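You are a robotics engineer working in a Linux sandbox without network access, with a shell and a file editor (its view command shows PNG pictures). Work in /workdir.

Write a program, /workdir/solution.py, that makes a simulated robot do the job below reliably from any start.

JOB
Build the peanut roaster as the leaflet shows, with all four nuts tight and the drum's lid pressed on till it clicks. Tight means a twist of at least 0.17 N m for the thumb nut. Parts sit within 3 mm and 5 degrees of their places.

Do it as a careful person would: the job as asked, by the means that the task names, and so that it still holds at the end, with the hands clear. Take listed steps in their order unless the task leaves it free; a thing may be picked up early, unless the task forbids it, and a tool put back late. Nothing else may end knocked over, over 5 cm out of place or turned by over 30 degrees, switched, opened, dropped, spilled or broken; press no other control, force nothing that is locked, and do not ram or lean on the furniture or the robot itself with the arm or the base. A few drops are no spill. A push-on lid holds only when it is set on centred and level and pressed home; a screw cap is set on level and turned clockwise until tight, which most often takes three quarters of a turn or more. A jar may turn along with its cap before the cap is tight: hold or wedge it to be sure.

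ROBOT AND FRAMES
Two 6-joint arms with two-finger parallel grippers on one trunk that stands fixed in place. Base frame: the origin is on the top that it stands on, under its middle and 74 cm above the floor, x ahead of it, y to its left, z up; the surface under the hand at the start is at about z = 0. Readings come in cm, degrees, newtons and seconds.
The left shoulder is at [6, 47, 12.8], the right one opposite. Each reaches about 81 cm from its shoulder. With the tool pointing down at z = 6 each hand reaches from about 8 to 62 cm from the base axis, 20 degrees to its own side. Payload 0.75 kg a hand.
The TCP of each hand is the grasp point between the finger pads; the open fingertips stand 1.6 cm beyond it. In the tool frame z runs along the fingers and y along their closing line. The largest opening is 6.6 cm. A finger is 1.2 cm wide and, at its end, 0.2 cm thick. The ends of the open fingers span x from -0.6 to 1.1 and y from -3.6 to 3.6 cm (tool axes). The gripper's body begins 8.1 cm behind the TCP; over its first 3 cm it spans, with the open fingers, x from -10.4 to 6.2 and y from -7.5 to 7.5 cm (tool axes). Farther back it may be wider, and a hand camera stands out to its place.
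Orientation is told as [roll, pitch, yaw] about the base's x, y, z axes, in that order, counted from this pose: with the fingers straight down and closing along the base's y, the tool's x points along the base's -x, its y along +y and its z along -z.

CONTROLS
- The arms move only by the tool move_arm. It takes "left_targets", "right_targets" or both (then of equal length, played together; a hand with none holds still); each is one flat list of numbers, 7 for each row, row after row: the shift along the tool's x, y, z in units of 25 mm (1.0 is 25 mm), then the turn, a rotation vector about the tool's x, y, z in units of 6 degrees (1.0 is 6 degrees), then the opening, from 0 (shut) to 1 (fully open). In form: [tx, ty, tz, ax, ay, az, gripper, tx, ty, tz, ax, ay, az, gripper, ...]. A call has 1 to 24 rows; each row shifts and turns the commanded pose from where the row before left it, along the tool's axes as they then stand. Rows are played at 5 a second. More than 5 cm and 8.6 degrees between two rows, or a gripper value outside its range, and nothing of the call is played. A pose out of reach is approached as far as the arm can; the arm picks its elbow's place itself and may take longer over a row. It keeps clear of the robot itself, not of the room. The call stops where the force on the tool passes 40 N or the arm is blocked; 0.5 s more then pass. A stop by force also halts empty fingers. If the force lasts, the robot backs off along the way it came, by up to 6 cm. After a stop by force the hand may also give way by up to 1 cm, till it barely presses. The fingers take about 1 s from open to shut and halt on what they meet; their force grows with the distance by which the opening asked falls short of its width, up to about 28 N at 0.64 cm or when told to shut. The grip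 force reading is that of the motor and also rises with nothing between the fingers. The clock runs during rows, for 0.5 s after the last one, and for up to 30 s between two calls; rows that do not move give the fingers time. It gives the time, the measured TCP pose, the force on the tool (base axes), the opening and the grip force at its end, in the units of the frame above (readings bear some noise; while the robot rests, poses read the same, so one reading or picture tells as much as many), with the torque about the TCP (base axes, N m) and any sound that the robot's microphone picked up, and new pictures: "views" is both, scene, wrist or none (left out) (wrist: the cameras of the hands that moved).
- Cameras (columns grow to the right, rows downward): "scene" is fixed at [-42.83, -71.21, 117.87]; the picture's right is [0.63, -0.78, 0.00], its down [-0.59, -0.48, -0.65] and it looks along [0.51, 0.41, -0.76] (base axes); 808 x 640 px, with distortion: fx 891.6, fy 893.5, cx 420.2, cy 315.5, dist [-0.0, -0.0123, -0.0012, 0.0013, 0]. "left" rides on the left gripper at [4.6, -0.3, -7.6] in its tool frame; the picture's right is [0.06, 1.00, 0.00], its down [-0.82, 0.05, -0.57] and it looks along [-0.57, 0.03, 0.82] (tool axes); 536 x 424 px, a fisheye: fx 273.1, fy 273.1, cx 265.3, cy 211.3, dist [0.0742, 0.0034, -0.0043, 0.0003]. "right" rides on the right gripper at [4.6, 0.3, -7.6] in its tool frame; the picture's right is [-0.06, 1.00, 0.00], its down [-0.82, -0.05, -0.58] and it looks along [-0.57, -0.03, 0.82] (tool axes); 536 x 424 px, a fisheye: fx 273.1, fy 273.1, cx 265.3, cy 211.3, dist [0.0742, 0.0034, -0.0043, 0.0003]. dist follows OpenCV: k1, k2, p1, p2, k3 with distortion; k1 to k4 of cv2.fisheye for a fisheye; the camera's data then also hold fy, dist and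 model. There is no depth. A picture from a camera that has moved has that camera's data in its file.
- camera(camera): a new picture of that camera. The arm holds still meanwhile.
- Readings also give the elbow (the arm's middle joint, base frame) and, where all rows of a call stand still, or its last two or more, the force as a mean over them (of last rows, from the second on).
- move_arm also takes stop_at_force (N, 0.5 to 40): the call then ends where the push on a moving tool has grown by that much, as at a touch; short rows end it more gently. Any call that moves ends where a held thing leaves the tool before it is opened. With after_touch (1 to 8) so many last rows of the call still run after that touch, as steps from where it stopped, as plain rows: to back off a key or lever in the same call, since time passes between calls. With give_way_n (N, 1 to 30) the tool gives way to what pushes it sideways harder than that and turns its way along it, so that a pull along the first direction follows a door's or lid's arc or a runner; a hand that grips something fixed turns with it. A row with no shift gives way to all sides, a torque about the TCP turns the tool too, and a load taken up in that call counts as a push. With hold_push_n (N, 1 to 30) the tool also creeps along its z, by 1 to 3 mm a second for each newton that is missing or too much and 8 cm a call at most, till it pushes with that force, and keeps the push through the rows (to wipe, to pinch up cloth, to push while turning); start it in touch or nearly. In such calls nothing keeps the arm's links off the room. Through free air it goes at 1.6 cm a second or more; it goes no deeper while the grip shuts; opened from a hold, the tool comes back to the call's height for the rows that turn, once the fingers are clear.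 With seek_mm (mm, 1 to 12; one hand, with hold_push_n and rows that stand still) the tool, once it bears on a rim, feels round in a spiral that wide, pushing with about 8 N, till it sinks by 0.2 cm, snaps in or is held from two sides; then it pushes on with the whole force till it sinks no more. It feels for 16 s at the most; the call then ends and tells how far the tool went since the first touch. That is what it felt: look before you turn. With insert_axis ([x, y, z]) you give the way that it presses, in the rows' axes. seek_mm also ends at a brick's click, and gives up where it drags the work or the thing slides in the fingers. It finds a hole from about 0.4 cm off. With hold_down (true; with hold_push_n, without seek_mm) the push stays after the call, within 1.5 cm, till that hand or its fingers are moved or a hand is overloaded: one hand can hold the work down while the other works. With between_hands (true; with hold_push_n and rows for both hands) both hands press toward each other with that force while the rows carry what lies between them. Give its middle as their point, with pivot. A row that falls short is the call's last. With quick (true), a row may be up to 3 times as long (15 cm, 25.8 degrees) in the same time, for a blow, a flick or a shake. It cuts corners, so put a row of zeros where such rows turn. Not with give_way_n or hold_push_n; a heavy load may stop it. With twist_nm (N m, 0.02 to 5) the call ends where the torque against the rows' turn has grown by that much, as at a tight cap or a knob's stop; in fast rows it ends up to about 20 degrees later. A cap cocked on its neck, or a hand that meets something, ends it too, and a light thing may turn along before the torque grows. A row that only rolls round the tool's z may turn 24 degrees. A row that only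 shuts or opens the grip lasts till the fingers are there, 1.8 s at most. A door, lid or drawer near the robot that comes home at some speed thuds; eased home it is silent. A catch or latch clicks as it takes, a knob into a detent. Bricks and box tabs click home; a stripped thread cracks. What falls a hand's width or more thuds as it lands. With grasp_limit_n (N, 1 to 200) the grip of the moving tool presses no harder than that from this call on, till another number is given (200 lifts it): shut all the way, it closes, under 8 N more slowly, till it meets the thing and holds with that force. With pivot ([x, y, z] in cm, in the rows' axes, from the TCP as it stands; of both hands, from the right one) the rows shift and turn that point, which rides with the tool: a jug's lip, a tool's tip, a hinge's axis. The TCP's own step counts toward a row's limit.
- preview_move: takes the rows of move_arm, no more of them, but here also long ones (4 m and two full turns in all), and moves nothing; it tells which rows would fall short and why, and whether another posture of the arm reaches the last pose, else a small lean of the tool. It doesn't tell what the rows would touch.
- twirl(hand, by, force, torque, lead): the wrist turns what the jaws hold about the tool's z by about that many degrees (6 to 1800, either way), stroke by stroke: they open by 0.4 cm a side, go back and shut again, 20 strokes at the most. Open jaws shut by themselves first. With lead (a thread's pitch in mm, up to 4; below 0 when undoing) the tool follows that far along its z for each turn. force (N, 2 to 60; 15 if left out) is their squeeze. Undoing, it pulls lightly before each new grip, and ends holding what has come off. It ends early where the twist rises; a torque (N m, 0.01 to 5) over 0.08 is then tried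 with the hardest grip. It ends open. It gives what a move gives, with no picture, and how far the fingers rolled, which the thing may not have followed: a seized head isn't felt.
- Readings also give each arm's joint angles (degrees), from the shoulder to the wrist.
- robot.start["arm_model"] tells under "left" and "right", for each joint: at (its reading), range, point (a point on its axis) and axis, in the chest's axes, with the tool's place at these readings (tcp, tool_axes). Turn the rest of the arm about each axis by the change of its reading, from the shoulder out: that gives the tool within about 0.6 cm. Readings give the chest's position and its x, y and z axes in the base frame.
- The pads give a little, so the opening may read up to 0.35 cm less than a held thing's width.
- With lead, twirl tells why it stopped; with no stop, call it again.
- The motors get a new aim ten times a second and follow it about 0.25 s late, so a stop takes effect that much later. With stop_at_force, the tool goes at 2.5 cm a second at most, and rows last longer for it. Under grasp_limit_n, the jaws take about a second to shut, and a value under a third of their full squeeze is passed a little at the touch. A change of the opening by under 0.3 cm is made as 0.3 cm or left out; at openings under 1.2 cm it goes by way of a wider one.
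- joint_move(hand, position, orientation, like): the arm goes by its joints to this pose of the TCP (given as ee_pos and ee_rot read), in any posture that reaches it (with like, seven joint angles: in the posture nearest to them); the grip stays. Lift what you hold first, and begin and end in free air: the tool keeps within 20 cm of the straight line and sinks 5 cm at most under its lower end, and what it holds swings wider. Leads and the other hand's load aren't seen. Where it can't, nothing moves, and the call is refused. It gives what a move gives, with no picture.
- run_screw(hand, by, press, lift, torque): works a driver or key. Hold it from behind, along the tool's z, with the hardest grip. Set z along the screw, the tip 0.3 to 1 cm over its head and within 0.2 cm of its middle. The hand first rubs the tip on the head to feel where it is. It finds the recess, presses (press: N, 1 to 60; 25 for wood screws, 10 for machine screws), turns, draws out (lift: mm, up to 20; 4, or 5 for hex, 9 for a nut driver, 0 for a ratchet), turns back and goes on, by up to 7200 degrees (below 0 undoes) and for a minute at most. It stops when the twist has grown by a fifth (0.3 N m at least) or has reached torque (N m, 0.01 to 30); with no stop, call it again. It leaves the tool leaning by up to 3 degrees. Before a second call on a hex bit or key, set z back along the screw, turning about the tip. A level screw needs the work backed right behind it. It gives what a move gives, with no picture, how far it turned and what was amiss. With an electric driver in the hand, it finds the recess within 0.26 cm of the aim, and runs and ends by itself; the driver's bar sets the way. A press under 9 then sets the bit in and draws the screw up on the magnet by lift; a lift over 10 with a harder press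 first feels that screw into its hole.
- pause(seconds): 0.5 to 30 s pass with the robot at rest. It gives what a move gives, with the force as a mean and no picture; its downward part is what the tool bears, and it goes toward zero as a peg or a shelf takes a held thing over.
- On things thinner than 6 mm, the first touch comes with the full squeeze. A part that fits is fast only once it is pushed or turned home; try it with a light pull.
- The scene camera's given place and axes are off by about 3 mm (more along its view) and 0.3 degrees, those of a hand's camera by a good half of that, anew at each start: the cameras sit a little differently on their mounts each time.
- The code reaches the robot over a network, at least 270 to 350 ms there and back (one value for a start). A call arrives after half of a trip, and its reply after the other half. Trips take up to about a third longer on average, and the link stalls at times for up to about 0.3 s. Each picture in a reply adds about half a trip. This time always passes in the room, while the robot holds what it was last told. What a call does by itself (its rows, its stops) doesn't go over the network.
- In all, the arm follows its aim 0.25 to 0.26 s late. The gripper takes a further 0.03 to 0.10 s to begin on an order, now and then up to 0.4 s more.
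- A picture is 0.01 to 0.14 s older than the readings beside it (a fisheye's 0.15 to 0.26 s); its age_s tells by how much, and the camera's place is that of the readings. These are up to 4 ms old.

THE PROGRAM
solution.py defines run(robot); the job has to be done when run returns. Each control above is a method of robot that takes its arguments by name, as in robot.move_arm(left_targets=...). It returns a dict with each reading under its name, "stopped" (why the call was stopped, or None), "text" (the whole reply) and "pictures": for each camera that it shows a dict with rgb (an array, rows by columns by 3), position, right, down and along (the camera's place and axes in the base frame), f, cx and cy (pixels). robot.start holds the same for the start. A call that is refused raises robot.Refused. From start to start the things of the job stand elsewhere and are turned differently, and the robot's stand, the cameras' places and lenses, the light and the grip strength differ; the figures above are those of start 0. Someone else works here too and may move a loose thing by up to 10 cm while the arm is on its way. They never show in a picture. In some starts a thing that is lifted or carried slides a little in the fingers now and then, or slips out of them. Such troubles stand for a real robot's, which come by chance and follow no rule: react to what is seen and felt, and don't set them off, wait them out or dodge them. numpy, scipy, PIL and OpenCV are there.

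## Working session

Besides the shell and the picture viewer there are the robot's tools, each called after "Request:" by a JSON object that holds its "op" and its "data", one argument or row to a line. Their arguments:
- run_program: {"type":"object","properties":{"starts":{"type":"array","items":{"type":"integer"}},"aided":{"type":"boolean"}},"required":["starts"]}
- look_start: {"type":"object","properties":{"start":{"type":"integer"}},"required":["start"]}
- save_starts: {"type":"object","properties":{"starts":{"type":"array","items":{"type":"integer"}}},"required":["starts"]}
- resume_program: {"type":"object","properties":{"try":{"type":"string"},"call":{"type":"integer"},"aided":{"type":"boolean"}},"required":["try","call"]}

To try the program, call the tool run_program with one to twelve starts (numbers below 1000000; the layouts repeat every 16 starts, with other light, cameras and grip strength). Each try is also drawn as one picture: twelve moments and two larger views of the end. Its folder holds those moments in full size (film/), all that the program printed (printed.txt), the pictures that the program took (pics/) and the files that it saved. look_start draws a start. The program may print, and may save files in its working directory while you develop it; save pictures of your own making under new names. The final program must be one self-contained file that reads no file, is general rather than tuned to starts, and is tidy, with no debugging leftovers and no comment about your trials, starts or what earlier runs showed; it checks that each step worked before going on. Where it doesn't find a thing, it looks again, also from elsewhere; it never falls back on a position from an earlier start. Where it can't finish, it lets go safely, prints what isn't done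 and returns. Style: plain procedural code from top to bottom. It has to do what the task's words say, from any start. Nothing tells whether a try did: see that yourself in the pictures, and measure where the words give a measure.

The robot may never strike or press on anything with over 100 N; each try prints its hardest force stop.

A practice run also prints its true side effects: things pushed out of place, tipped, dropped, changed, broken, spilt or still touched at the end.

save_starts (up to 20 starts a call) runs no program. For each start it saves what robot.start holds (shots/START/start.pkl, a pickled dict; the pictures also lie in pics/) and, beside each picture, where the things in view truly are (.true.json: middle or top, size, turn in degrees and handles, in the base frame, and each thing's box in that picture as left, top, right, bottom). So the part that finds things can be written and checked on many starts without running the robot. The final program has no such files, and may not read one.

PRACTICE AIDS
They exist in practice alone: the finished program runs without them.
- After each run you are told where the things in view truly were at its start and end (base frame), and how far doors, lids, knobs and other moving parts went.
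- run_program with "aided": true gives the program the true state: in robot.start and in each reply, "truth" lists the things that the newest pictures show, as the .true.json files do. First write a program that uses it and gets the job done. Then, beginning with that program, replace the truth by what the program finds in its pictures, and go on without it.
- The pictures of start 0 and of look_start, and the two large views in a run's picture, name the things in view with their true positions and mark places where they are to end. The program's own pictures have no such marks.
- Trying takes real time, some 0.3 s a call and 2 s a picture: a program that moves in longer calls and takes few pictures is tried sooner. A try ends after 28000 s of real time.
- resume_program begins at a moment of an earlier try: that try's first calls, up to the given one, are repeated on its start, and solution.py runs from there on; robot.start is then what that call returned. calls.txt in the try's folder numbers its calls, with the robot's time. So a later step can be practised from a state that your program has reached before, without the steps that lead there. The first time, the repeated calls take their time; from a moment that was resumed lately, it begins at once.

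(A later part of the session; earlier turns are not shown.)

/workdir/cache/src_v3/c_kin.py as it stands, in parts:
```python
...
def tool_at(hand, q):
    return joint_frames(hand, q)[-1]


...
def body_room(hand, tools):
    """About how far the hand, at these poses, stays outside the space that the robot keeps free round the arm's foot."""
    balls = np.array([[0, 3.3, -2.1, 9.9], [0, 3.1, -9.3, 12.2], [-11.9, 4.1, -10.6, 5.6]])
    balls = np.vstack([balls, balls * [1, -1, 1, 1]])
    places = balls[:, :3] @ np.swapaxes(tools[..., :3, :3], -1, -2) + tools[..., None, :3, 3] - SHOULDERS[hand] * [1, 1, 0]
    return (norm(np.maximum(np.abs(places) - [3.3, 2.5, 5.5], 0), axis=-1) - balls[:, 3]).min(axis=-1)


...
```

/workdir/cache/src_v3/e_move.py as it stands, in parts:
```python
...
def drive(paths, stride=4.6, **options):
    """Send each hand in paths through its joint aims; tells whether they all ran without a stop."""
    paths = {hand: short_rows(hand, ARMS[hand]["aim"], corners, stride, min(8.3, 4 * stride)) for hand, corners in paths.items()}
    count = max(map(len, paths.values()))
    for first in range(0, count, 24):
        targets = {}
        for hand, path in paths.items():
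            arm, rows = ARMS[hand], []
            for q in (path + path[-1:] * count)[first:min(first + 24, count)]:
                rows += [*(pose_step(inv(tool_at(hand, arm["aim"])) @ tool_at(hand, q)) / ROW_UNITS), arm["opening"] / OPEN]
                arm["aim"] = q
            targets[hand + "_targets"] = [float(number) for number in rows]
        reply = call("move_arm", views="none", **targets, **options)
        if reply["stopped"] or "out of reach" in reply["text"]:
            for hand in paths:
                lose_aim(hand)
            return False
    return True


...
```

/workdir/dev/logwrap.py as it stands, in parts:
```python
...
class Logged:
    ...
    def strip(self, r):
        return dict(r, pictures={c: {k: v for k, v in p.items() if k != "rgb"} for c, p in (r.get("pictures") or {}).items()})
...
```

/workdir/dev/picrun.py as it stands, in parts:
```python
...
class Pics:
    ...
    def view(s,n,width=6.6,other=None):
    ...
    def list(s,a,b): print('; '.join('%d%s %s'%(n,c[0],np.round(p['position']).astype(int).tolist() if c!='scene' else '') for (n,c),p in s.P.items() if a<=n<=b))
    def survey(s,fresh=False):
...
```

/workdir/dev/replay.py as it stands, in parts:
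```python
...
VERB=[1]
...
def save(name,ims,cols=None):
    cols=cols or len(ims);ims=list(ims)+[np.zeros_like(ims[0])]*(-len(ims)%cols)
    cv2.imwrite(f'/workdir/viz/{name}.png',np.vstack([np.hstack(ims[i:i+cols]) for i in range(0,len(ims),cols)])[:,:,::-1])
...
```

View /workdir/runs/035_start78/film.png

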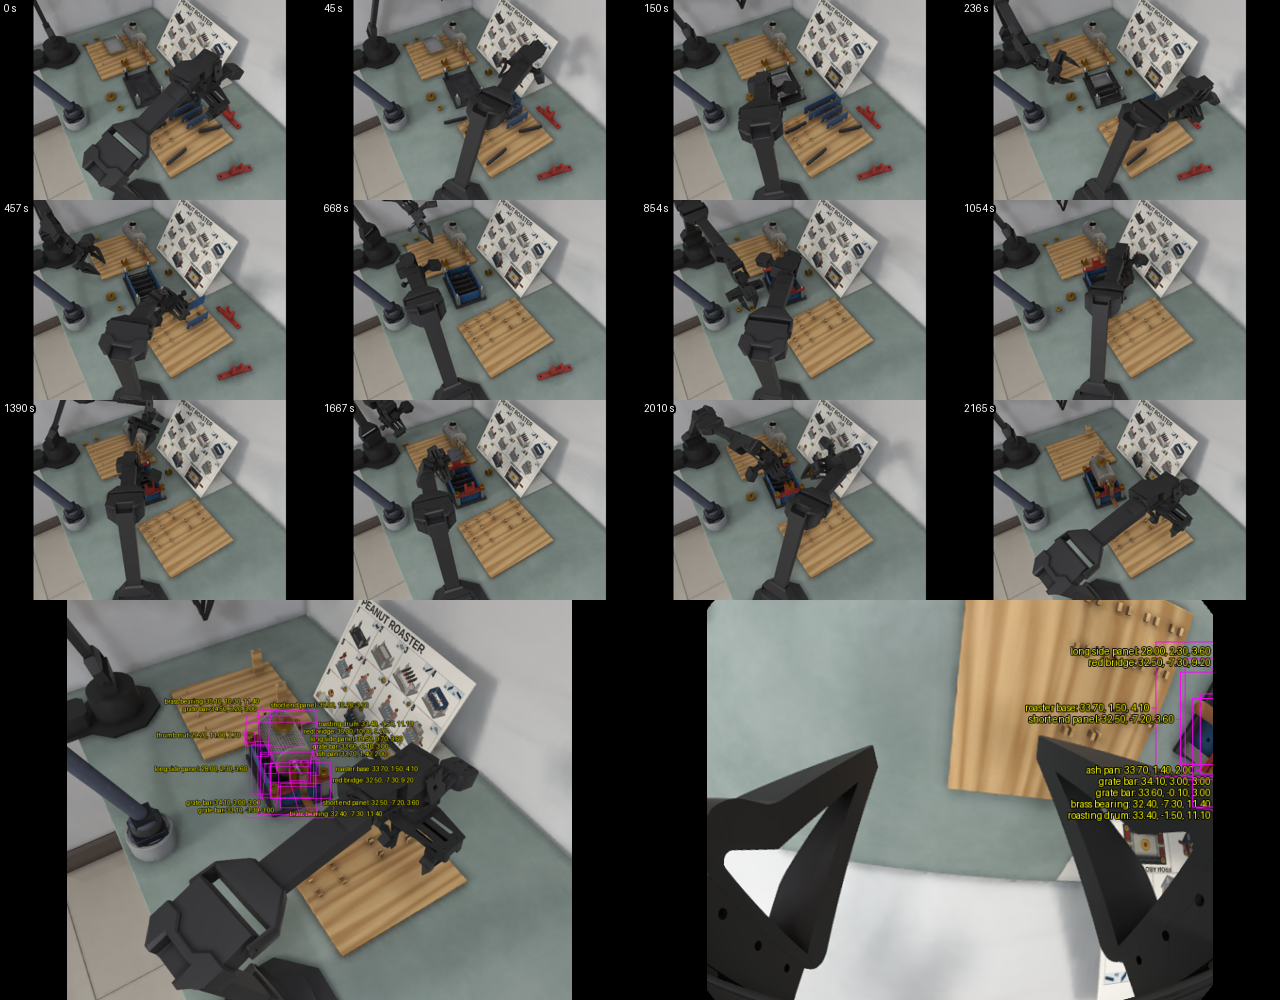

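```bash
cd /workdir && sed -n 962,1008p runs/035_start78/calls.txt | sed 's/ s / /; s/move_arm/m/; s/camera/c/' | tr '\n' ';'; cat > /tmp/a.py <<'E'
exec(open('/workdir/dev/picrun.py').read())
VERB[0]=0
run='035_start78'
P=Pics(run);P.survey()
calls=[int(l.split()[0]) for l in open(f'/workdir/runs/{run}/calls.txt') if l.strip().endswith('camera')]
ims=[]
for c,(n,h) in zip(calls,list(P.P)[3:]):
    if 960<c<1004 and h!='scene' and P.P[n,h]['position'][2]<20:
        v=P.view(n,4);q=v['postures'][h][0]
        print(c,h,q.round(1),v['tool'][:3,3],'z',v['tool'][:3,2],'room %.2f %.2f'%(body_room(h,tool_at(h,q)),body_room(h,v['tool'])))
        ims.append(cv2.resize(v['lens']['rgb'],None,fx=0.7,fy=0.7))
save('cp',ims,3)
E
python /tmp/a.py
```

```text
962 1642.9 m;963 1644.8 m;964 1645.1 c;965 1645.6 c;966 1649.8 m;967 1650.1 c;968 1652.4 m;969 1654.1 m;970 1654.4 c;971 1656.5 m;972 1657.6 joint_move;973 1659.3 m;974 1659.6 c;975 1663.2 m;976 1663.5 c;977 1666.6 m;978 1666.9 c;979 1667.4 c;980 1674.6 m;981 1674.9 c;982 1676.9 m;983 1678.5 m;984 1678.8 c;985 1680.8 m;986 1681.9 joint_move;987 1683.3 m;988 1683.6 c;989 1687.7 m;990 1688.0 c;991 1692.1 m;992 1692.4 c;993 1692.9 c;994 1698.6 m;995 1698.9 c;996 1701.3 m;997 1702.9 m;998 1703.3 c;999 1705.0 m;1000 1706.7 m;1001 1712.5 m;1002 1713.5 joint_move;1003 1718.6 m;1004 1719.0 c;1005 1719.5 c;1006 1722.5 m;1007 1723.8 m;1008 1725.6 m;965 right [ 73.5  15.9  95.1 -50.7  36.4 121.3] [29.09  3.6  17.01] z [ 0.62  0.5  -0.61] room 33.26 33.79
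967 left [ -0.8 -35.2 144.    2.3  73.5  38.1] [21.51 47.44 11.25] z [-0.04  0.03 -1.  ] room 2.59 3.11
970 left [  0.9 -26.2 154.6   1.8  53.4  39.4] [21.34 47.64  3.91] z [-0.03  0.02 -1.  ] room -0.23 0.32
981 left [ -17.3  -24.7  140.8   15.2   82.4 -152.1] [20.99 47.71 11.15] z [-0.21  0.34 -0.92] room 1.92 2.28
984 left [ -16.4  -15.2  147.6   16.    67.  -155.6] [21.02 47.8   4.87] z [-0.22  0.33 -0.92] room -0.46 -0.02
995 left [-20.5 -15.2 137.3  16.6  86.6  28.9] [21.57 47.22 10.63] z [-0.33  0.42 -0.85] room 2.23 2.58
998 left [-20.2  -0.5 144.8  18.3  65.   22.5] [21.58 47.26  1.65] z [-0.32  0.41 -0.85] room 0.07 0.52
```

View /workdir/viz/cp.png

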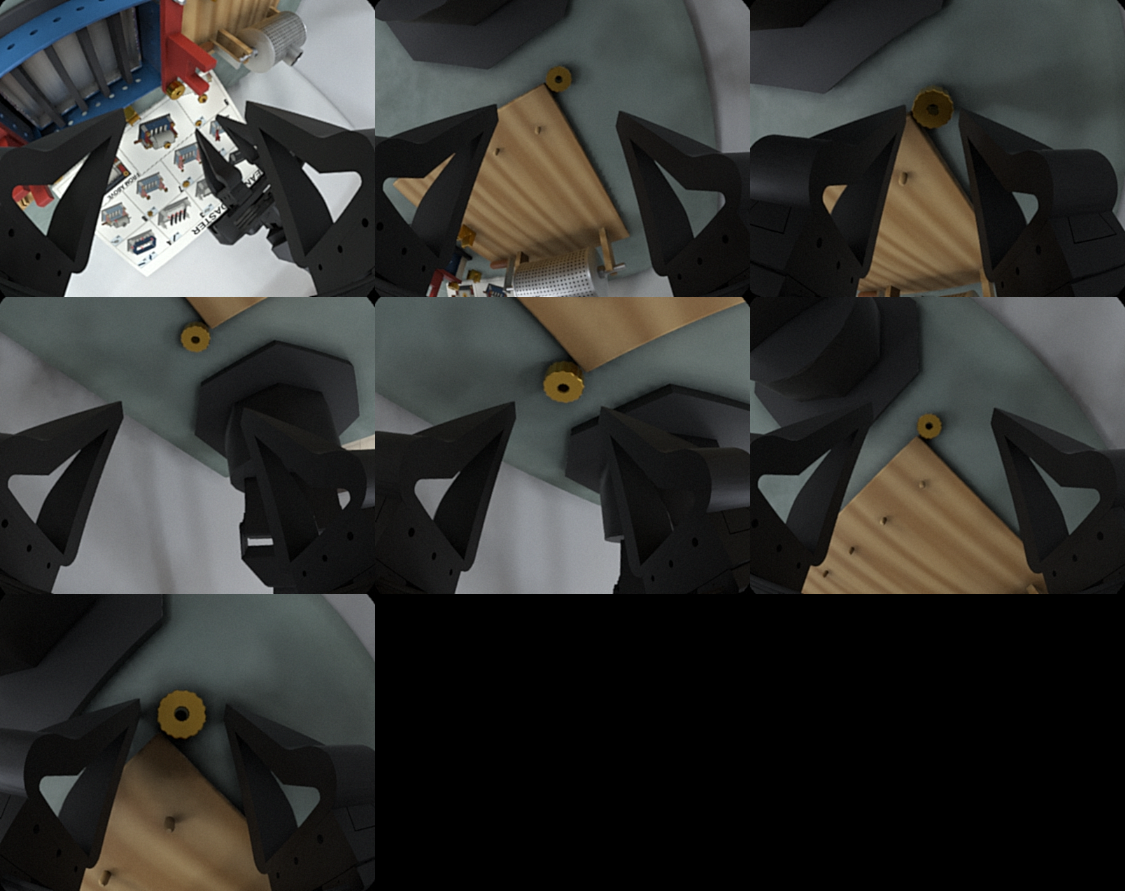

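Request:
{"op": "run_program", "data": {
  "starts": [84,85,86,87,88,89,90,91,92,93]
}}

```text
start 84: the simulator could not run this start; take another

start 85: the simulator could not run this start; take another

start 86: the simulator could not run this start; take another

start 87: the simulator could not run this start; take another

start 88: the simulator could not run this start; take another

start 89: the simulator could not run this start; take another

start 90: the simulator could not run this start; take another

start 91: the simulator could not run this start; take another

start 92: the simulator could not run this start; take another

start 93: the simulator could not run this start; take another
```

```bash
cd /workdir && df -h . /tmp | cat && du -sh runs cache shots && ls runs | tail -16 && cmp solution.py cache/final_v3.py && echo "solution = v3"; ps aux --sort=-%cpu | head -4 | cut -c1-150; free -g | head -2
```

```text
Filesystem      Size  Used Avail Use% Mounted on
/dev/vda        252G  5.2G   77G   7% /
/dev/vda        252G  5.2G   77G   7% /
3.5G	runs
19M	cache
152M	shots
032_start82
032_start83
035_start67
035_start74
035_start76
035_start78
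036_start84
036_start85
036_start86
036_start87
036_start88
036_start89
036_start90
036_start91
036_start92
036_start93
solution = v3
USER       PID %CPU %MEM    VSZ   RSS TTY      STAT START   TIME COMMAND
root        51  4.6  0.0      0     0 ?        S    Jan03  19:38 [kswapd0]
root         1  0.5  0.3  65572 13504 ?        S<Ll Jan03   2:20 /process_api --firecracker-init --addr 0.0.0.0:2024 --max-ws-buffer-size 32768 --bloc
               total        used        free      shared  buff/cache   available
Mem:               3           0           3           0           0           3
```

```bash
cd /workdir && cmp solution.py cache/final_v3.py && echo same_as_v3; wc -l solution.py; free -m; for d in runs/036_start*; do echo "== $d"; ls -la $d | head -12; done 2>&1 | head -80
```

```text
same_as_v3
3017 solution.py
               total        used        free      shared  buff/cache   available
Mem:            3984         296        3768          13          86        3688
Swap:              0           0           0
== runs/036_start84
total 196
drwxr-xr-x   4 agent agent   4096 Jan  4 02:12 .
drwxr-xr-x 157 agent agent   4096 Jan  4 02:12 ..
drwxr-xr-x   2 agent agent  20480 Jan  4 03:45 .link
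drwxr-xr-x   2 agent agent  12288 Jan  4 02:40 pics
-rw-r--r--   1 agent agent     48 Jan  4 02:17 printed.txt
-rw-r--r--   1 agent agent 149207 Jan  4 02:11 solution.py
== runs/036_start85
total 188
drwxr-xr-x   4 agent agent   4096 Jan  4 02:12 .
drwxr-xr-x 157 agent agent   4096 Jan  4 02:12 ..
drwxr-xr-x   2 agent agent  20480 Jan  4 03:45 .link
drwxr-xr-x   2 agent agent  12288 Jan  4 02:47 pics
-rw-r--r--   1 agent agent      0 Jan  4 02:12 printed.txt
-rw-r--r--   1 agent agent 149207 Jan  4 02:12 solution.py
== runs/036_start86
total 188
drwxr-xr-x   4 agent agent   4096 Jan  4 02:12 .
drwxr-xr-x 157 agent agent   4096 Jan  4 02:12 ..
drwxr-xr-x   2 agent agent  20480 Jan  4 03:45 .link
drwxr-xr-x   2 agent agent  12288 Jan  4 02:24 pics
-rw-r--r--   1 agent agent      0 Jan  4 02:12 printed.txt
-rw-r--r--   1 agent agent 149207 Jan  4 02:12 solution.py
== runs/036_start87
total 180
drwxr-xr-x   4 agent agent   4096 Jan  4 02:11 .
drwxr-xr-x 157 agent agent   4096 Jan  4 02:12 ..
drwxr-xr-x   2 agent agent  12288 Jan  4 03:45 .link
drwxr-xr-x   2 agent agent  12288 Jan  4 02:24 pics
-rw-r--r--   1 agent agent      0 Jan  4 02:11 printed.txt
-rw-r--r--   1 agent agent 149207 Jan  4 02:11 solution.py
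== runs/036_start88
total 176
drwxr-xr-x   4 agent agent   4096 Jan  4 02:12 .
drwxr-xr-x 157 agent agent   4096 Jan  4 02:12 ..
drwxr-xr-x   2 agent agent  12288 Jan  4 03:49 .link
drwxr-xr-x   2 agent agent   4096 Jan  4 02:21 pics
-rw-r--r--   1 agent agent     29 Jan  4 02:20 printed.txt
-rw-r--r--   1 agent agent 149207 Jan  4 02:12 solution.py
== runs/036_start89
total 196
drwxr-xr-x   4 agent agent   4096 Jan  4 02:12 .
drwxr-xr-x 157 agent agent   4096 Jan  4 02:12 ..
drwxr-xr-x   2 agent agent  20480 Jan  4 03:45 .link
drwxr-xr-x   2 agent agent  12288 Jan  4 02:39 pics
-rw-r--r--   1 agent agent     71 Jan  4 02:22 printed.txt
-rw-r--r--   1 agent agent 149207 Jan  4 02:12 solution.py
== runs/036_start90
total 188
drwxr-xr-x   4 agent agent   4096 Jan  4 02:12 .
drwxr-xr-x 157 agent agent   4096 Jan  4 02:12 ..
drwxr-xr-x   2 agent agent  20480 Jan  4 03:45 .link
drwxr-xr-x   2 agent agent  12288 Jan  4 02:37 pics
-rw-r--r--   1 agent agent      0 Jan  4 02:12 printed.txt
-rw-r--r--   1 agent agent 149207 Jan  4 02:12 solution.py
== runs/036_start91
total 188
drwxr-xr-x   4 agent agent   4096 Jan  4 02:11 .
drwxr-xr-x 157 agent agent   4096 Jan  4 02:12 ..
drwxr-xr-x   2 agent agent  20480 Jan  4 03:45 .link
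drwxr-xr-x   2 agent agent  12288 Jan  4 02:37 pics
-rw-r--r--   1 agent agent      0 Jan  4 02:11 printed.txt
-rw-r--r--   1 agent agent 149207 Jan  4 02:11 solution.py
== runs/036_start92
total 192
drwxr-xr-x   4 agent agent   4096 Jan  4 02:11 .
drwxr-xr-x 157 agent agent   4096 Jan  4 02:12 ..
drwxr-xr-x   2 agent agent  20480 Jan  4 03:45 .link
drwxr-xr-x   2 agent agent  12288 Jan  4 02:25 pics
-rw-r--r--   1 agent agent      0 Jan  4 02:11 printed.txt
-rw-r--r--   1 agent agent 149207 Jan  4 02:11 solution.py
== runs/036_start93
total 188
drwxr-xr-x   4 agent agent   4096 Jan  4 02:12 .
drwxr-xr-x 157 agent agent   4096 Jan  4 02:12 ..
drwxr-xr-x   2 agent agent  20480 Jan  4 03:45 .link
drwxr-xr-x   2 agent agent  12288 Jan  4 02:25 pics
-rw-r--r--   1 agent agent      0 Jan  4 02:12 printed.txt
-rw-r--r--   1 agent agent 149207 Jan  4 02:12 solution.py
```

```bash
cd /workdir && ps aux --sort=-%mem | head -8; df -h /workdir /tmp | cat
```

```text
USER       PID %CPU %MEM    VSZ   RSS TTY      STAT START   TIME COMMAND
root         1  0.5  0.3  65572 13508 ?        S<Ll Jan03   2:20 /process_api --firecracker-init --addr 0.0.0.0:2024 --max-ws-buffer-size 32768 --block-local-connections --log-vsock-port 5002 --control-vsock-port 5001 --listen-vsock-port 2024 --tcp-readiness-only --auth-required
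agent     6144  0.0  0.1   7112  4216 ?        R    03:57   0:00 ps aux --sort=-%mem
agent     6145  0.0  0.0   7696  3328 ?        S    03:57   0:00 head -8
agent     1989  0.0  0.0   5844  3172 ?        Ss   Jan03   0:00 bash /dev/fd/3
agent     6141  0.0  0.0   5844  3020 ?        S    03:57   0:00 bash /dev/fd/3
agent     6142  0.0  0.0   5584  2532 ?        S    03:57   0:00 bash /dev/fd/3
Filesystem      Size  Used Avail Use% Mounted on
/dev/vda        252G  5.2G   77G   7% /
/dev/vda        252G  5.2G   77G   7% /
```

```bash
cd /workdir && for d in runs/036_start*; do echo "== $d: $(ls $d/pics | grep -c png) pictures; last: $(ls -t --time-style=full-iso -l $d/pics | sed -n 2p | awk '{print $7, $9}')"; cat $d/printed.txt; done; for d in runs/035_start* runs/032_start7[4-6]; do echo "== $d: $(ls $d/pics | grep -c png) pictures; first: $(ls -tr --time-style=full-iso -l $d/pics | sed -n 2p | awk '{print $7}') last: $(ls -t --time-style=full-iso -l $d/pics | sed -n 2p | awk '{print $7, $9}')"; done
```

```text
== runs/036_start84: 108 pictures; last: 00:00:00.000000000 000_left.json
Mishap: the pan was not where it had been seen.
== runs/036_start85: 102 pictures; last: 00:00:00.000000000 000_left.json
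== runs/036_start86: 100 pictures; last: 00:00:00.000000000 000_left.json
== runs/036_start87: 93 pictures; last: 00:00:00.000000000 000_left.json
== runs/036_start88: 76 pictures; last: 00:00:00.000000000 000_left.json
Mishap: the bar slipped out.
== runs/036_start89: 109 pictures; last: 00:00:00.000000000 000_left.json
Mishap: the bar slipped out.
Mishap: the long has slid in the fingers.
== runs/036_start90: 104 pictures; last: 00:00:00.000000000 000_left.json
== runs/036_start91: 104 pictures; last: 00:00:00.000000000 000_left.json
== runs/036_start92: 104 pictures; last: 00:00:00.000000000 000_left.json
== runs/036_start93: 100 pictures; last: 00:00:00.000000000 000_left.json
== runs/035_start67: 352 pictures; first: 00:00:00.000000000 last: 00:00:00.000000000 000_left.json
== runs/035_start74: 365 pictures; first: 00:00:00.000000000 last: 00:00:00.000000000 000_left.json
== runs/035_start76: 360 pictures; first: 00:00:00.000000000 last: 00:00:00.000000000 000_left.json
== runs/035_start78: 409 pictures; first: 00:00:00.000000000 last: 00:00:00.000000000 000_left.json
== runs/032_start74: 348 pictures; first: 00:00:00.000000000 last: 00:00:00.000000000 000_left.json
== runs/032_start75: 355 pictures; first: 00:00:00.000000000 last: 00:00:00.000000000 000_left.json
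== runs/032_start76: 444 pictures; first: 00:00:00.000000000 last: 00:00:00.000000000 000_left.json
```

```bash
cd /workdir && ls src dev && sed -n 1,80p dev/picrun.py && dmesg 2>/dev/null | tail -20
```

```text
dev:
att.py
barcheck.py
build.sh
cache.py
callpics.py
calls.py
design.py
det.py
e1.py
e2.py
e3.py
e4.py
e5.py
elb.py
endall.py
endoff.py
explib.py
falsecheck.py
final.py
hook.py
hook_survey.py
ins.py
k1.py
k2.py
k3.py
k4.py
k5.py
k6.py
lead.py
load.py
logwrap.py
lost.py
m_base.py
m_common.py
m_finger.py
m_parts.py
meas.py
mk.sh
mock.py
n.sh
off.py
pickcheck.py
picrun.py
plan.py
plancheck.py
replay.py
res.py
state.py
sub.py
t.sh
tr.sh
tt.py
util.py
x1.py
x2.py
x3.py
x4.py
x5.py
x6.py
x7.py
x8.py
x9.py
xlib.py

src:
a_geom.py
b_models.py
c_kin.py
d_see.py
e_move.py
f_survey.py
g_find.py
h_plan.py
i_act.py
j_fit.py
k_build.py
z_run.py
"""views of a final-build run, rebuilt from its saved pictures alone"""
exec(open('/workdir/dev/replay.py').read())
import json
class Pics:
    def __init__(s,name):
        s.name=name;s.P={}
        for f in sorted(glob.glob(f'/workdir/runs/{name}/pics/*.json'),key=lambda f:int(os.path.basename(f).split('_')[0])):
            n,c=os.path.basename(f)[:-5].split('_')
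            if '.' not in c: s.P[int(n),c]=dict(json.load(open(f)),file=f[:-4]+'png')
        first=pickle.load(open('/workdir/shots/%s/start.pkl'%name.split('start')[1],'rb'));connect(Fake(first))
    def pic(s,n):
        (c,p),=[(c,p) for (k,c),p in s.P.items() if k==n]
        return c,dict(p,rgb=cv2.imread(p['file'])[:,:,::-1].copy())
    def view(s,n,width=6.6,other=None):
        c,p=s.pic(n);post={}
        for h in HANDS:
            k=min((k for k,cc in s.P if cc==h),key=lambda k:abs(k-n) if k<=n+1 else 999+k)
            post[h]=(joints_for(h,camera_pose(s.P[k,h])@inv(ARMS[h]['told mount'])),width)
            if other is not None and h!=c: post[h]=(other*SIGNS[h],6.6)
        hand=None if c=='scene' else c
        if hand: p=sharpened(p,ARMS[hand]['sharpening'])
        return aim_view(dict(make_view(p),hand=hand,postures=post,n=n,camera=None if hand else WORLD.get('scene',camera_pose(p))))
    def list(s,a,b): print('; '.join('%d%s %s'%(n,c[0],np.round(p['position']).astype(int).tolist() if c!='scene' else '') for (n,c),p in s.P.items() if a<=n<=b))
    def survey(s,fresh=False):
        f=f'/tmp/sv_{s.name}.pkl';last=min(n for n,c in s.P if c=='scene' and n)
        s.views=[s.view(n) for n,c in s.P if 0<n<last];scene=s.view(last,other=PARK)
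        if os.path.exists(f) and not fresh:
            w,arms,hues=pickle.load(open(f,'rb'));WORLD.update(w);TABLE_HUES.update(hues)
            for h in HANDS: ARMS[h].update(arms[h])
            s.views=[aim_view(v) for v in s.views]+[s.view(last,other=PARK)]
            return
        global find_base
        frame=calibrate(s.views,scene);s.views.append(scene)
        find_base=lambda:(s.views,frame)
        survey()
        pickle.dump((WORLD,{h:{k:ARMS[h][k] for k in('mount','errors')} for h in HANDS},TABLE_HUES),open(f,'wb'))
def things():
    for t in WORLD['things']: print(t['kind'],middle_of(t).round(1),'%.0f'%heading(t['pose'][:3,0]),'tilt %.0f'%angle_between(t['pose'][:3,2],UP),'%.2f %.2f'%(t.get('merit',0),t.get('score',0)),t.get('lost',''))
```

```bash
cd /workdir && grep -n "^def \|^[A-Z_]* = " solution.py | awk -F'[:( ]' '{printf "%s:%s ", $1, ($2=="def"?$3:$2)}' | fold -w 200
```

```text
18:UP 23:pose 31:shift 35:spin 40:step_pose 45:pose_step 49:turned_about 53:apply 57:unit 61:heading 65:angle_between 69:wrap 77:box 81:circle 87:lathe 92:extrude 97:rounded_slab 106:mirrored 112:dept
h_outside 118:extent_of 124:make_shape 168:joined 183:with_edges 188:hidden_by 200:body 206:clearance 221:project 241:rays_of 254:RACK_SLOTS 257:base_shape 266:pan_shape 274:bar_shape 278:panel_shape 
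284:bridge_shape 291:bearing_shape 299:nut_shape 304:lid_shape 309:drum_shape 317:cradle_board_shape 324:rack_board_shape 331:SHAPES 336:CRANK 341:FINGER 345:FINGERS 346:OPEN_BLADES 347:OPEN_TIPS 348:
PALM 350:UPPER_LINK 351:FORE_LINK 352:ARM_FOOT 354:TABLE 355:WALL 356:BACK_WALL 357:POLE 363:HANDS 364:SHOULDERS 366:JOINT_LOW 367:JOINT_HIGH 368:DOWN 371:joint_frames 380:tool_at 384:joints_for 398:w
all_room 406:body_room 414:within_reach 418:read_tool 422:camera_pose 427:arm_errors 433:true_tool 438:readings_for 443:finger_frames 447:hand_bodies 451:link_bodies 459:BORDER 460:WHITE 463:sharpened
 468:crispness 476:sharpening_for 481:make_view 486:pixels_of 490:in_picture 495:unhidden 508:visible_edges 520:edge_lines 527:match_edges 543:fit_shape 574:silhouette 583:grown 587:edge_maps 600:slid
e_merits 625:slide_shape 634:slide_jointly 651:OPEN 652:ROW_UNITS 653:JOINT_AXES 654:LINK_WEIGHTS 655:JOINT_GIVE 656:JOINT_DRAG 657:SIGNS 659:ROBOT 660:ARMS 661:WORLD 668:connect 678:call 690:read_joi
nts 694:tool_now 698:width_now 702:force_now 706:joints_to 710:aim_view 723:view_from 732:look 737:droop 750:short_rows 768:drive 788:lose_aim 793:regain_aim 807:move 817:learn_lag 823:line 833:set_fi
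ngers 840:ARM_DOUBT 841:SCENE_DOUBT 842:SIGHTING_NOISE 845:best_fit 849:best_poses 854:calibrate_mount 865:search_base 876:sight_base 888:solve_errors 908:calibrate 936:COLOURS 939:HUES 944:RESTS 950:
LEANS 958:FLIPS 959:COUNTS 960:FLOOR 962:TABLE_HUES 965:hue_of 970:learn_table_colour 983:colour_map 992:evidence 1013:agreement 1023:find_table_edge 1029:behind_leaflet 1037:spots 1051:best_views 105
9:colour_fit 1070:resting 1077:blockers_near 1082:squared 1090:judge 1102:unlikeliness 1110:climb 1125:search_near 1147:turns_of 1154:find_part 1178:is_sure 1182:is_apart 1193:find_board 1209:find_lea
flet 1214:find_racked_panels 1230:PARK 1231:CHANCE 1234:other_hand 1238:body_of 1242:middle_of 1246:known_but 1250:arm_bodies 1258:surroundings 1266:obstacles_for 1270:strain 1279:lifted 1288:is_clear
 1301:steps_off 1312:ways_between 1326:route 1340:LIFT 1341:ENTRY 1344:pinches 1361:all_grasps 1395:fits_round 1400:GRASPS 1403:grasp_costs 1411:grasp_room 1438:cheapest 1451:remembered 1456:picks_of 
1474:places_of 1488:pick_plan 1492:plan_direct 1512:free_spots 1529:stops_at 1538:STOPOVERS 1544:plan_stopover 1571:MEETINGS 1575:plan_meeting 1598:plan_handover 1623:holder_of 1627:fair_cost 1632:pla
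n_for 1645:loose_parts 1649:easiest 1663:pick_cost 1671:top_points 1680:freeing_shifts 1694:dragging_pose 1709:plan_drag 1718:seats_in_order 1727:targets_for 1736:SURVEY 1740:SURVEY_ORDER 1743:find_ba
se 1759:survey 1780:base 1784:carried_along 1791:mark_lost 1797:check_grip 1807:make_way 1815:back_off 1824:travel 1847:rise 1860:withdraw 1867:look_at_part 1880:grasp_miss 1884:reach_for 1903:press_d
own 1914:close_on 1927:go_above 1937:take 1953:pick 1963:let_go 1970:give_up 1977:check_slide 1985:put_down 2002:set_aside 2019:drag 2042:hand_over 2074:watch_poses 2085:visit 2095:views_round 2111:bo
th_views 2115:close_views 2119:views_all_over 2129:best_find 2140:look_near 2153:seek 2167:find_lost 2179:ON_TABLE 2180:LOOSELY 2181:HOVER 2182:HOSTS 2185:mounted 2189:post_watcher 2224:roaster_shape 
2229:place_roaster 2234:look_for_roaster 2242:register 2259:measure_held 2285:refit 2291:seat_now 2305:nearest_target 2313:miss_from 2319:observe 2334:BEAR 2335:SHOULDER 2336:HALF_SPANS 2339:offset 23
45:tool_for 2349:joint_effects 2356:take_up_slack 2364:slide 2383:touch_down 2398:has_sunk 2405:search 2419:work_onto_stud 2433:ends_of 2440:swing_in 2449:ease_tilt 2457:work_ends_in 2476:push_home 24
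93:approach 2520:feel_in 2540:TIGHT 2541:ROLL 2544:work_wrist 2555:twist_now 2560:turning_grasp 2572:centre_on 2590:light_stroke 2596:firm_stroke 2609:screw_down 2624:measure_nut 2636:tighten 2663:LID
_SEAT 2666:has_snapped 2670:press_lid 2684:the_drum 2688:drum_upright 2695:drum_roll 2701:fit_drum 2709:by_its_crank 2716:right_drum 2736:drum_under 2741:find_lid_on_drum 2758:drum_miss 2764:roll_upri
ght 2790:measure_lid 2799:settle_drum 2818:beside_slots 2824:sits_right 2845:check_seated 2853:is_home 2859:insert 2883:lies_in_seat 2894:next_in_turn 2903:next_leg 2934:mount 2955:plan_clearing 2968:
clear_round_base 2983:lower_and_leave 2991:clear_hands 3006:run 
```

```bash
cd /workdir && sed -n 459,650p solution.py
```

```text
BORDER = 100
WHITE = np.float32(60000)


def sharpened(picture, gain):
    rgb = np.ascontiguousarray(picture["rgb"], np.uint8)
    return dict(picture, rgb=cv2.addWeighted(rgb, 1 + gain, cv2.GaussianBlur(rgb, (0, 0), 1.5), -gain, 0))


def crispness(picture):
    """How much steeper the picture's strong edges are than in a smoothed copy."""
    grey = np.sqrt(picture["rgb"].astype(np.float32) / 255 + 0.02).mean(axis=2)
    fine, coarse = (norm(np.gradient(cv2.GaussianBlur(grey, (0, 0), width)), axis=0) for width in (0.6, 2.0))
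    ridges = (fine >= 0.93 * cv2.dilate(fine, np.ones((3, 3), np.uint8))) & (coarse > np.percentile(coarse, 95))
    return np.median(fine[ridges] / coarse[ridges])


def sharpening_for(picture):
    """By how much the pictures of a soft camera are to be sharpened, so that edges count alike in all cameras."""
    return next((gain for gain in np.arange(0, 2, 0.1) if crispness(sharpened(picture, gain)) > 2.08), 2.0)


def make_view(picture):
    tone = np.sqrt(picture["rgb"].astype(np.float32) / 255 + 0.02)
    return {"lens": picture, "tone": (WHITE * cv2.GaussianBlur(tone, (0, 0), 0.6)).astype(np.uint16)}


def pixels_of(view, points):
    return project(view["lens"], apply(inv(view["camera"]), points))


def in_picture(view, pixels, border=4):
    height, width = view["tone"].shape[:2]
    return np.all((pixels > border) & (pixels < [width - 1 - border, height - 1 - border]), axis=-1)


def unhidden(view, points, blockers, margin=0.04):
    """Which points neither the robot nor the blockers, pairs of shape and pose, hide."""
    free = np.ones(len(points), bool)
    for (shape, frame), grow in [(item, 0.08) for item in view["robot"]] + [(item, margin) for item in blockers]:
        local, eye = apply(inv(frame), points), apply(inv(frame), view["camera"][:3, 3])
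        rays = local - eye
        nearest = eye + rays * np.clip(rays @ (shape["middle"] - eye) / np.sum(rays * rays, axis=1), 0, 1)[:, None]
        near = np.nonzero(free & (norm(nearest - shape["middle"], axis=1) < shape["radius"] + grow))[0]
        if len(near):
            free[near] = ~hidden_by(shape, local[near], eye, grow)
    return free


def visible_edges(view, shape, frame, blockers=(), most=3000):
    """The numbers of the shape's edge samples that show in the view, thinned to about so many at most."""
    eye = apply(inv(frame), view["camera"][:3, 3])
    sight = eye - shape["points"]
    one, two = np.sum(shape["one"] * sight, axis=1) > 0, np.sum(shape["two"] * sight, axis=1) > 0
    seen = np.nonzero(np.where(shape["smooth"], one != two, one | two))[0]
    seen = seen[in_picture(view, pixels_of(view, apply(frame, shape["points"][seen])))]
    seen = seen[::max(1, len(seen) // most)]
    seen = seen[unhidden(view, apply(frame, shape["points"][seen]), blockers)]
    return seen[~hidden_by(shape, shape["points"][seen], eye, -0.012)]


def edge_lines(view, shape, frame, seen):
    """Pixels, normals and lengths in the picture of edge samples."""
    pixels = pixels_of(view, apply(frame, shape["points"][seen]))
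    course = (pixels_of(view, apply(frame, shape["points"][seen] + 0.01 * shape["along"][seen])) - pixels) / 0.01
    return pixels, unit(course)[:, ::-1] * [-1, 1], norm(course, axis=1) * shape["length"][seen]


def match_edges(view, pixels, normals, spread):
    """How far along each normal the likeliest edge of the picture lies, and how sure that is."""
    steps = np.arange(-np.ceil(2.5 * spread) - 1, np.ceil(2.5 * spread) + 1.1, 0.5)
    profile = 0
    for aside in (-1, 0, 1):
        where = (pixels + aside * normals[:, ::-1] * [-1, 1])[:, None] + steps[None, :, None] * normals[:, None]
        profile = profile + cv2.remap(view["tone"], where.astype(np.float32), None, cv2.INTER_CUBIC, borderMode=cv2.BORDER_REPLICATE) / 3
    slope = norm(profile[:, 2:] - profile[:, :-2], axis=2) / WHITE
    before, here, after = slope[:, :-2], slope[:, 1:-1], slope[:, 2:]
    peak = (here > before) & (here >= after) & (here > 0.01)
    offsets = steps[2:-2] + 0.25 * peak * (before - after) / np.minimum(before - 2 * here + after, -1e-9)
    merit = peak * here ** 1.5 / (here ** 1.5 + 0.05 ** 1.5) * np.exp(-0.5 * (offsets / spread) ** 2)
    best = np.arange(len(pixels)), merit.argmax(axis=1)
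    return offsets[best], merit[best]


def fit_shape(views, shape, frame, doubt, blockers=(), spreads=(4, 3, 2, 1.5, 1, 1), prior=None, axes=np.eye(3)):
    """Move the shape till its edges lie on those of the views.

    doubt says how far it may be from the prior pose, in cm and degrees along and about the axes.
    Gives the pose, how well its edges were found, the length of edge in view and the information on the pose.
    """
    prior = frame if prior is None else prior
    axes = np.kron(np.eye(2), axes.T @ prior[:3, :3])
    firmness = axes.T @ np.diag(1 / np.array(doubt, float) ** 2) @ axes
    nudges = [step_pose(row) for row in np.diag([0.001] * 3 + [0.01] * 3)]
    for turn, spread in enumerate(spreads):
        slopes, misses, merits, lengths = [np.zeros((0, 6))], [[]], [[]], [[]]
        if turn % 2 == 0:
            shown = [visible_edges(view, shape, frame, blockers) for view in views]
        for view, seen in zip(views, shown):
            if len(seen):
                pixels, normals, length = edge_lines(view, shape, frame, seen)
                offsets, merit = match_edges(view, pixels, normals, spread)
                moved = pixels_of(view, np.array([apply(frame @ nudge, shape["points"][seen]) for nudge in nudges]))
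                slopes.append(np.sum((moved - pixels) * normals, axis=2).T / ([0.001] * 3 + [0.01] * 3))
                misses.append(offsets), merits.append(merit), lengths.append(np.minimum(length, 6))
        slopes, misses, merits, lengths = (np.concatenate(rows) for rows in (slopes, misses, merits, lengths))
        step, off = np.zeros(6), pose_step(inv(prior) @ frame)
        for _ in range(5):
            weights = merits * lengths / (1 + (2 * (misses - slopes @ step) / spread) ** 2) / (4 * spread)
            information = (slopes.T * weights) @ slopes
            step = np.linalg.solve(information + firmness, (slopes.T * weights) @ misses - firmness @ off)
        frame = frame @ step_pose(step)
    return {"pose": frame, "score": merits @ lengths / (lengths.sum() + 20), "length": lengths.sum(), "information": information}


def silhouette(view, shape, frame):
    """The shape's outline filled in, as a mask of the view."""
    mask = np.zeros(view["tone"].shape[:2], np.uint8)
    pixels = np.round(pixels_of(view, apply(frame, shape["corners"])) * 8).clip(-3e4, 3e4).astype(np.int32)
    for solid in np.split(pixels, shape["splits"]):
        cv2.fillConvexPoly(mask, cv2.convexHull(solid), 1, shift=3)
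    return mask


def grown(mask, pixels):
    return cv2.dilate(mask, np.ones((2 * pixels + 1, 2 * pixels + 1), np.uint8))


def edge_maps(view):
    """For eight directions, how much of an edge across that direction each pixel shows, with a blank border."""
    if "maps" not in view:
        tone = cv2.GaussianBlur(view["tone"] / WHITE, (0, 0), 0.8)
        dx, dy = cv2.Sobel(tone, -1, 1, 0) / 4, cv2.Sobel(tone, -1, 0, 1) / 4
        slopes = [norm(np.float32(np.cos(angle)) * dx + np.float32(np.sin(angle)) * dy, axis=2) for angle in np.arange(8) * np.pi / 8]
        view["maps"] = np.zeros((8, *np.add(dx.shape[:2], 2 * BORDER)), np.uint8)
        for way in range(8):
            edge = np.maximum(slopes[way] - 1.5 * slopes[way - 4], 0)
            view["maps"][way, BORDER:-BORDER, BORDER:-BORDER] = cv2.GaussianBlur(255 * edge / (edge + 0.04), (0, 0), 1.2)
    return view["maps"]


def slide_merits(view, shape, frame, reach, colour=None, blockers=()):
    """How well the shape fits when slid across the picture by up to reach pixels, and how much of it shows.

    colour is a map of the picture, from -1 where it has not the shape's colour to 1 where it has.
    """
    seen = visible_edges(view, shape, frame, blockers, most=200)
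    if len(seen) < 5:
        return np.zeros((2 * reach + 1, 2 * reach + 1), np.float32), 1e-6
    pixels, normals, lengths = edge_lines(view, shape, frame, seen)
    ways = np.round(np.arctan2(normals[:, 1], normals[:, 0]) / np.pi * 8).astype(int) % 8
    x, y = np.round(pixels).astype(int).T + BORDER - reach
    windows = np.lib.stride_tricks.sliding_window_view(edge_maps(view), (2 * reach + 1, 2 * reach + 1), axis=(1, 2))
    merits = np.einsum("i,ijk", (lengths / lengths.sum() / 255).astype(np.float32), windows[ways, y, x])
    if colour is not None:
        inside = silhouette(view, shape, frame)
        left, top, width, height = np.add(cv2.boundingRect(inside), [BORDER - 4, BORDER - 4, 8, 8])
        inside = np.pad(inside, BORDER)[top:top + height, left:left + width]
        ring = grown(inside, 4) - grown(inside, 1)
        stencil = (inside / max(inside.sum(), 1) - 0.5 * ring / max(ring.sum(), 1)).astype(np.float32)
        centre = left + width / 2 - 0.5 - BORDER, top + height / 2 - 0.5 - BORDER
        around = cv2.getRectSubPix(colour, (width + 2 * reach, height + 2 * reach), centre)
        merits += 0.1 * cv2.matchTemplate(around, stencil, cv2.TM_CCORR)
    return merits, lengths.mean() * len(seen)


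def slide_shape(view, shape, frame, reach, colour=None):
    """Slide the shape across one picture to where it fits best; gives the merit and the pose."""
    merits, _ = slide_merits(view, shape, frame, reach, colour)
    down, right = np.unravel_index(merits.argmax(), merits.shape)
    start, end = rays_of(view["lens"], pixels_of(view, apply(frame, shape["middle"])) + [[0, 0], [right - reach, down - reach]])
    swing = view["camera"] @ spin(*np.degrees(np.cross(start, end))) @ inv(view["camera"])
    return merits.max(), swing @ frame


def slide_jointly(views, maps, shape, frame, reach, rises, blockers=()):
    """Shift the shape by up to reach cm along the table, and by one of the rises, to where it fits all views best."""
    steps = np.arange(-reach, reach + 0.01, max(0.12, reach / 40))
    shifts = np.stack(np.meshgrid(steps, steps, rises, indexing="ij"), axis=-1).reshape(len(steps), -1, 3)
    total, weights = 0, 0
    for view, colour in zip(views, maps):
        centre, *nudged = pixels_of(view, apply(frame, shape["middle"]) + np.vstack([np.zeros(3), np.eye(3) * 0.1]))
        slides = shifts @ ((nudged - centre) * 10)
        span = int(min(np.abs(slides).max() + 1, BORDER))
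        merits, length = slide_merits(view, shape, frame, span, colour, blockers)
        total = total + length ** 0.5 * cv2.remap(merits, (slides + span).astype(np.float32), None, cv2.INTER_LINEAR)
        weights += length ** 0.5
    return total.max() / weights, shift(*shifts[np.unravel_index(total.argmax(), total.shape)]) @ frame


# ---------------------------------------------------------------- moving and looking
```

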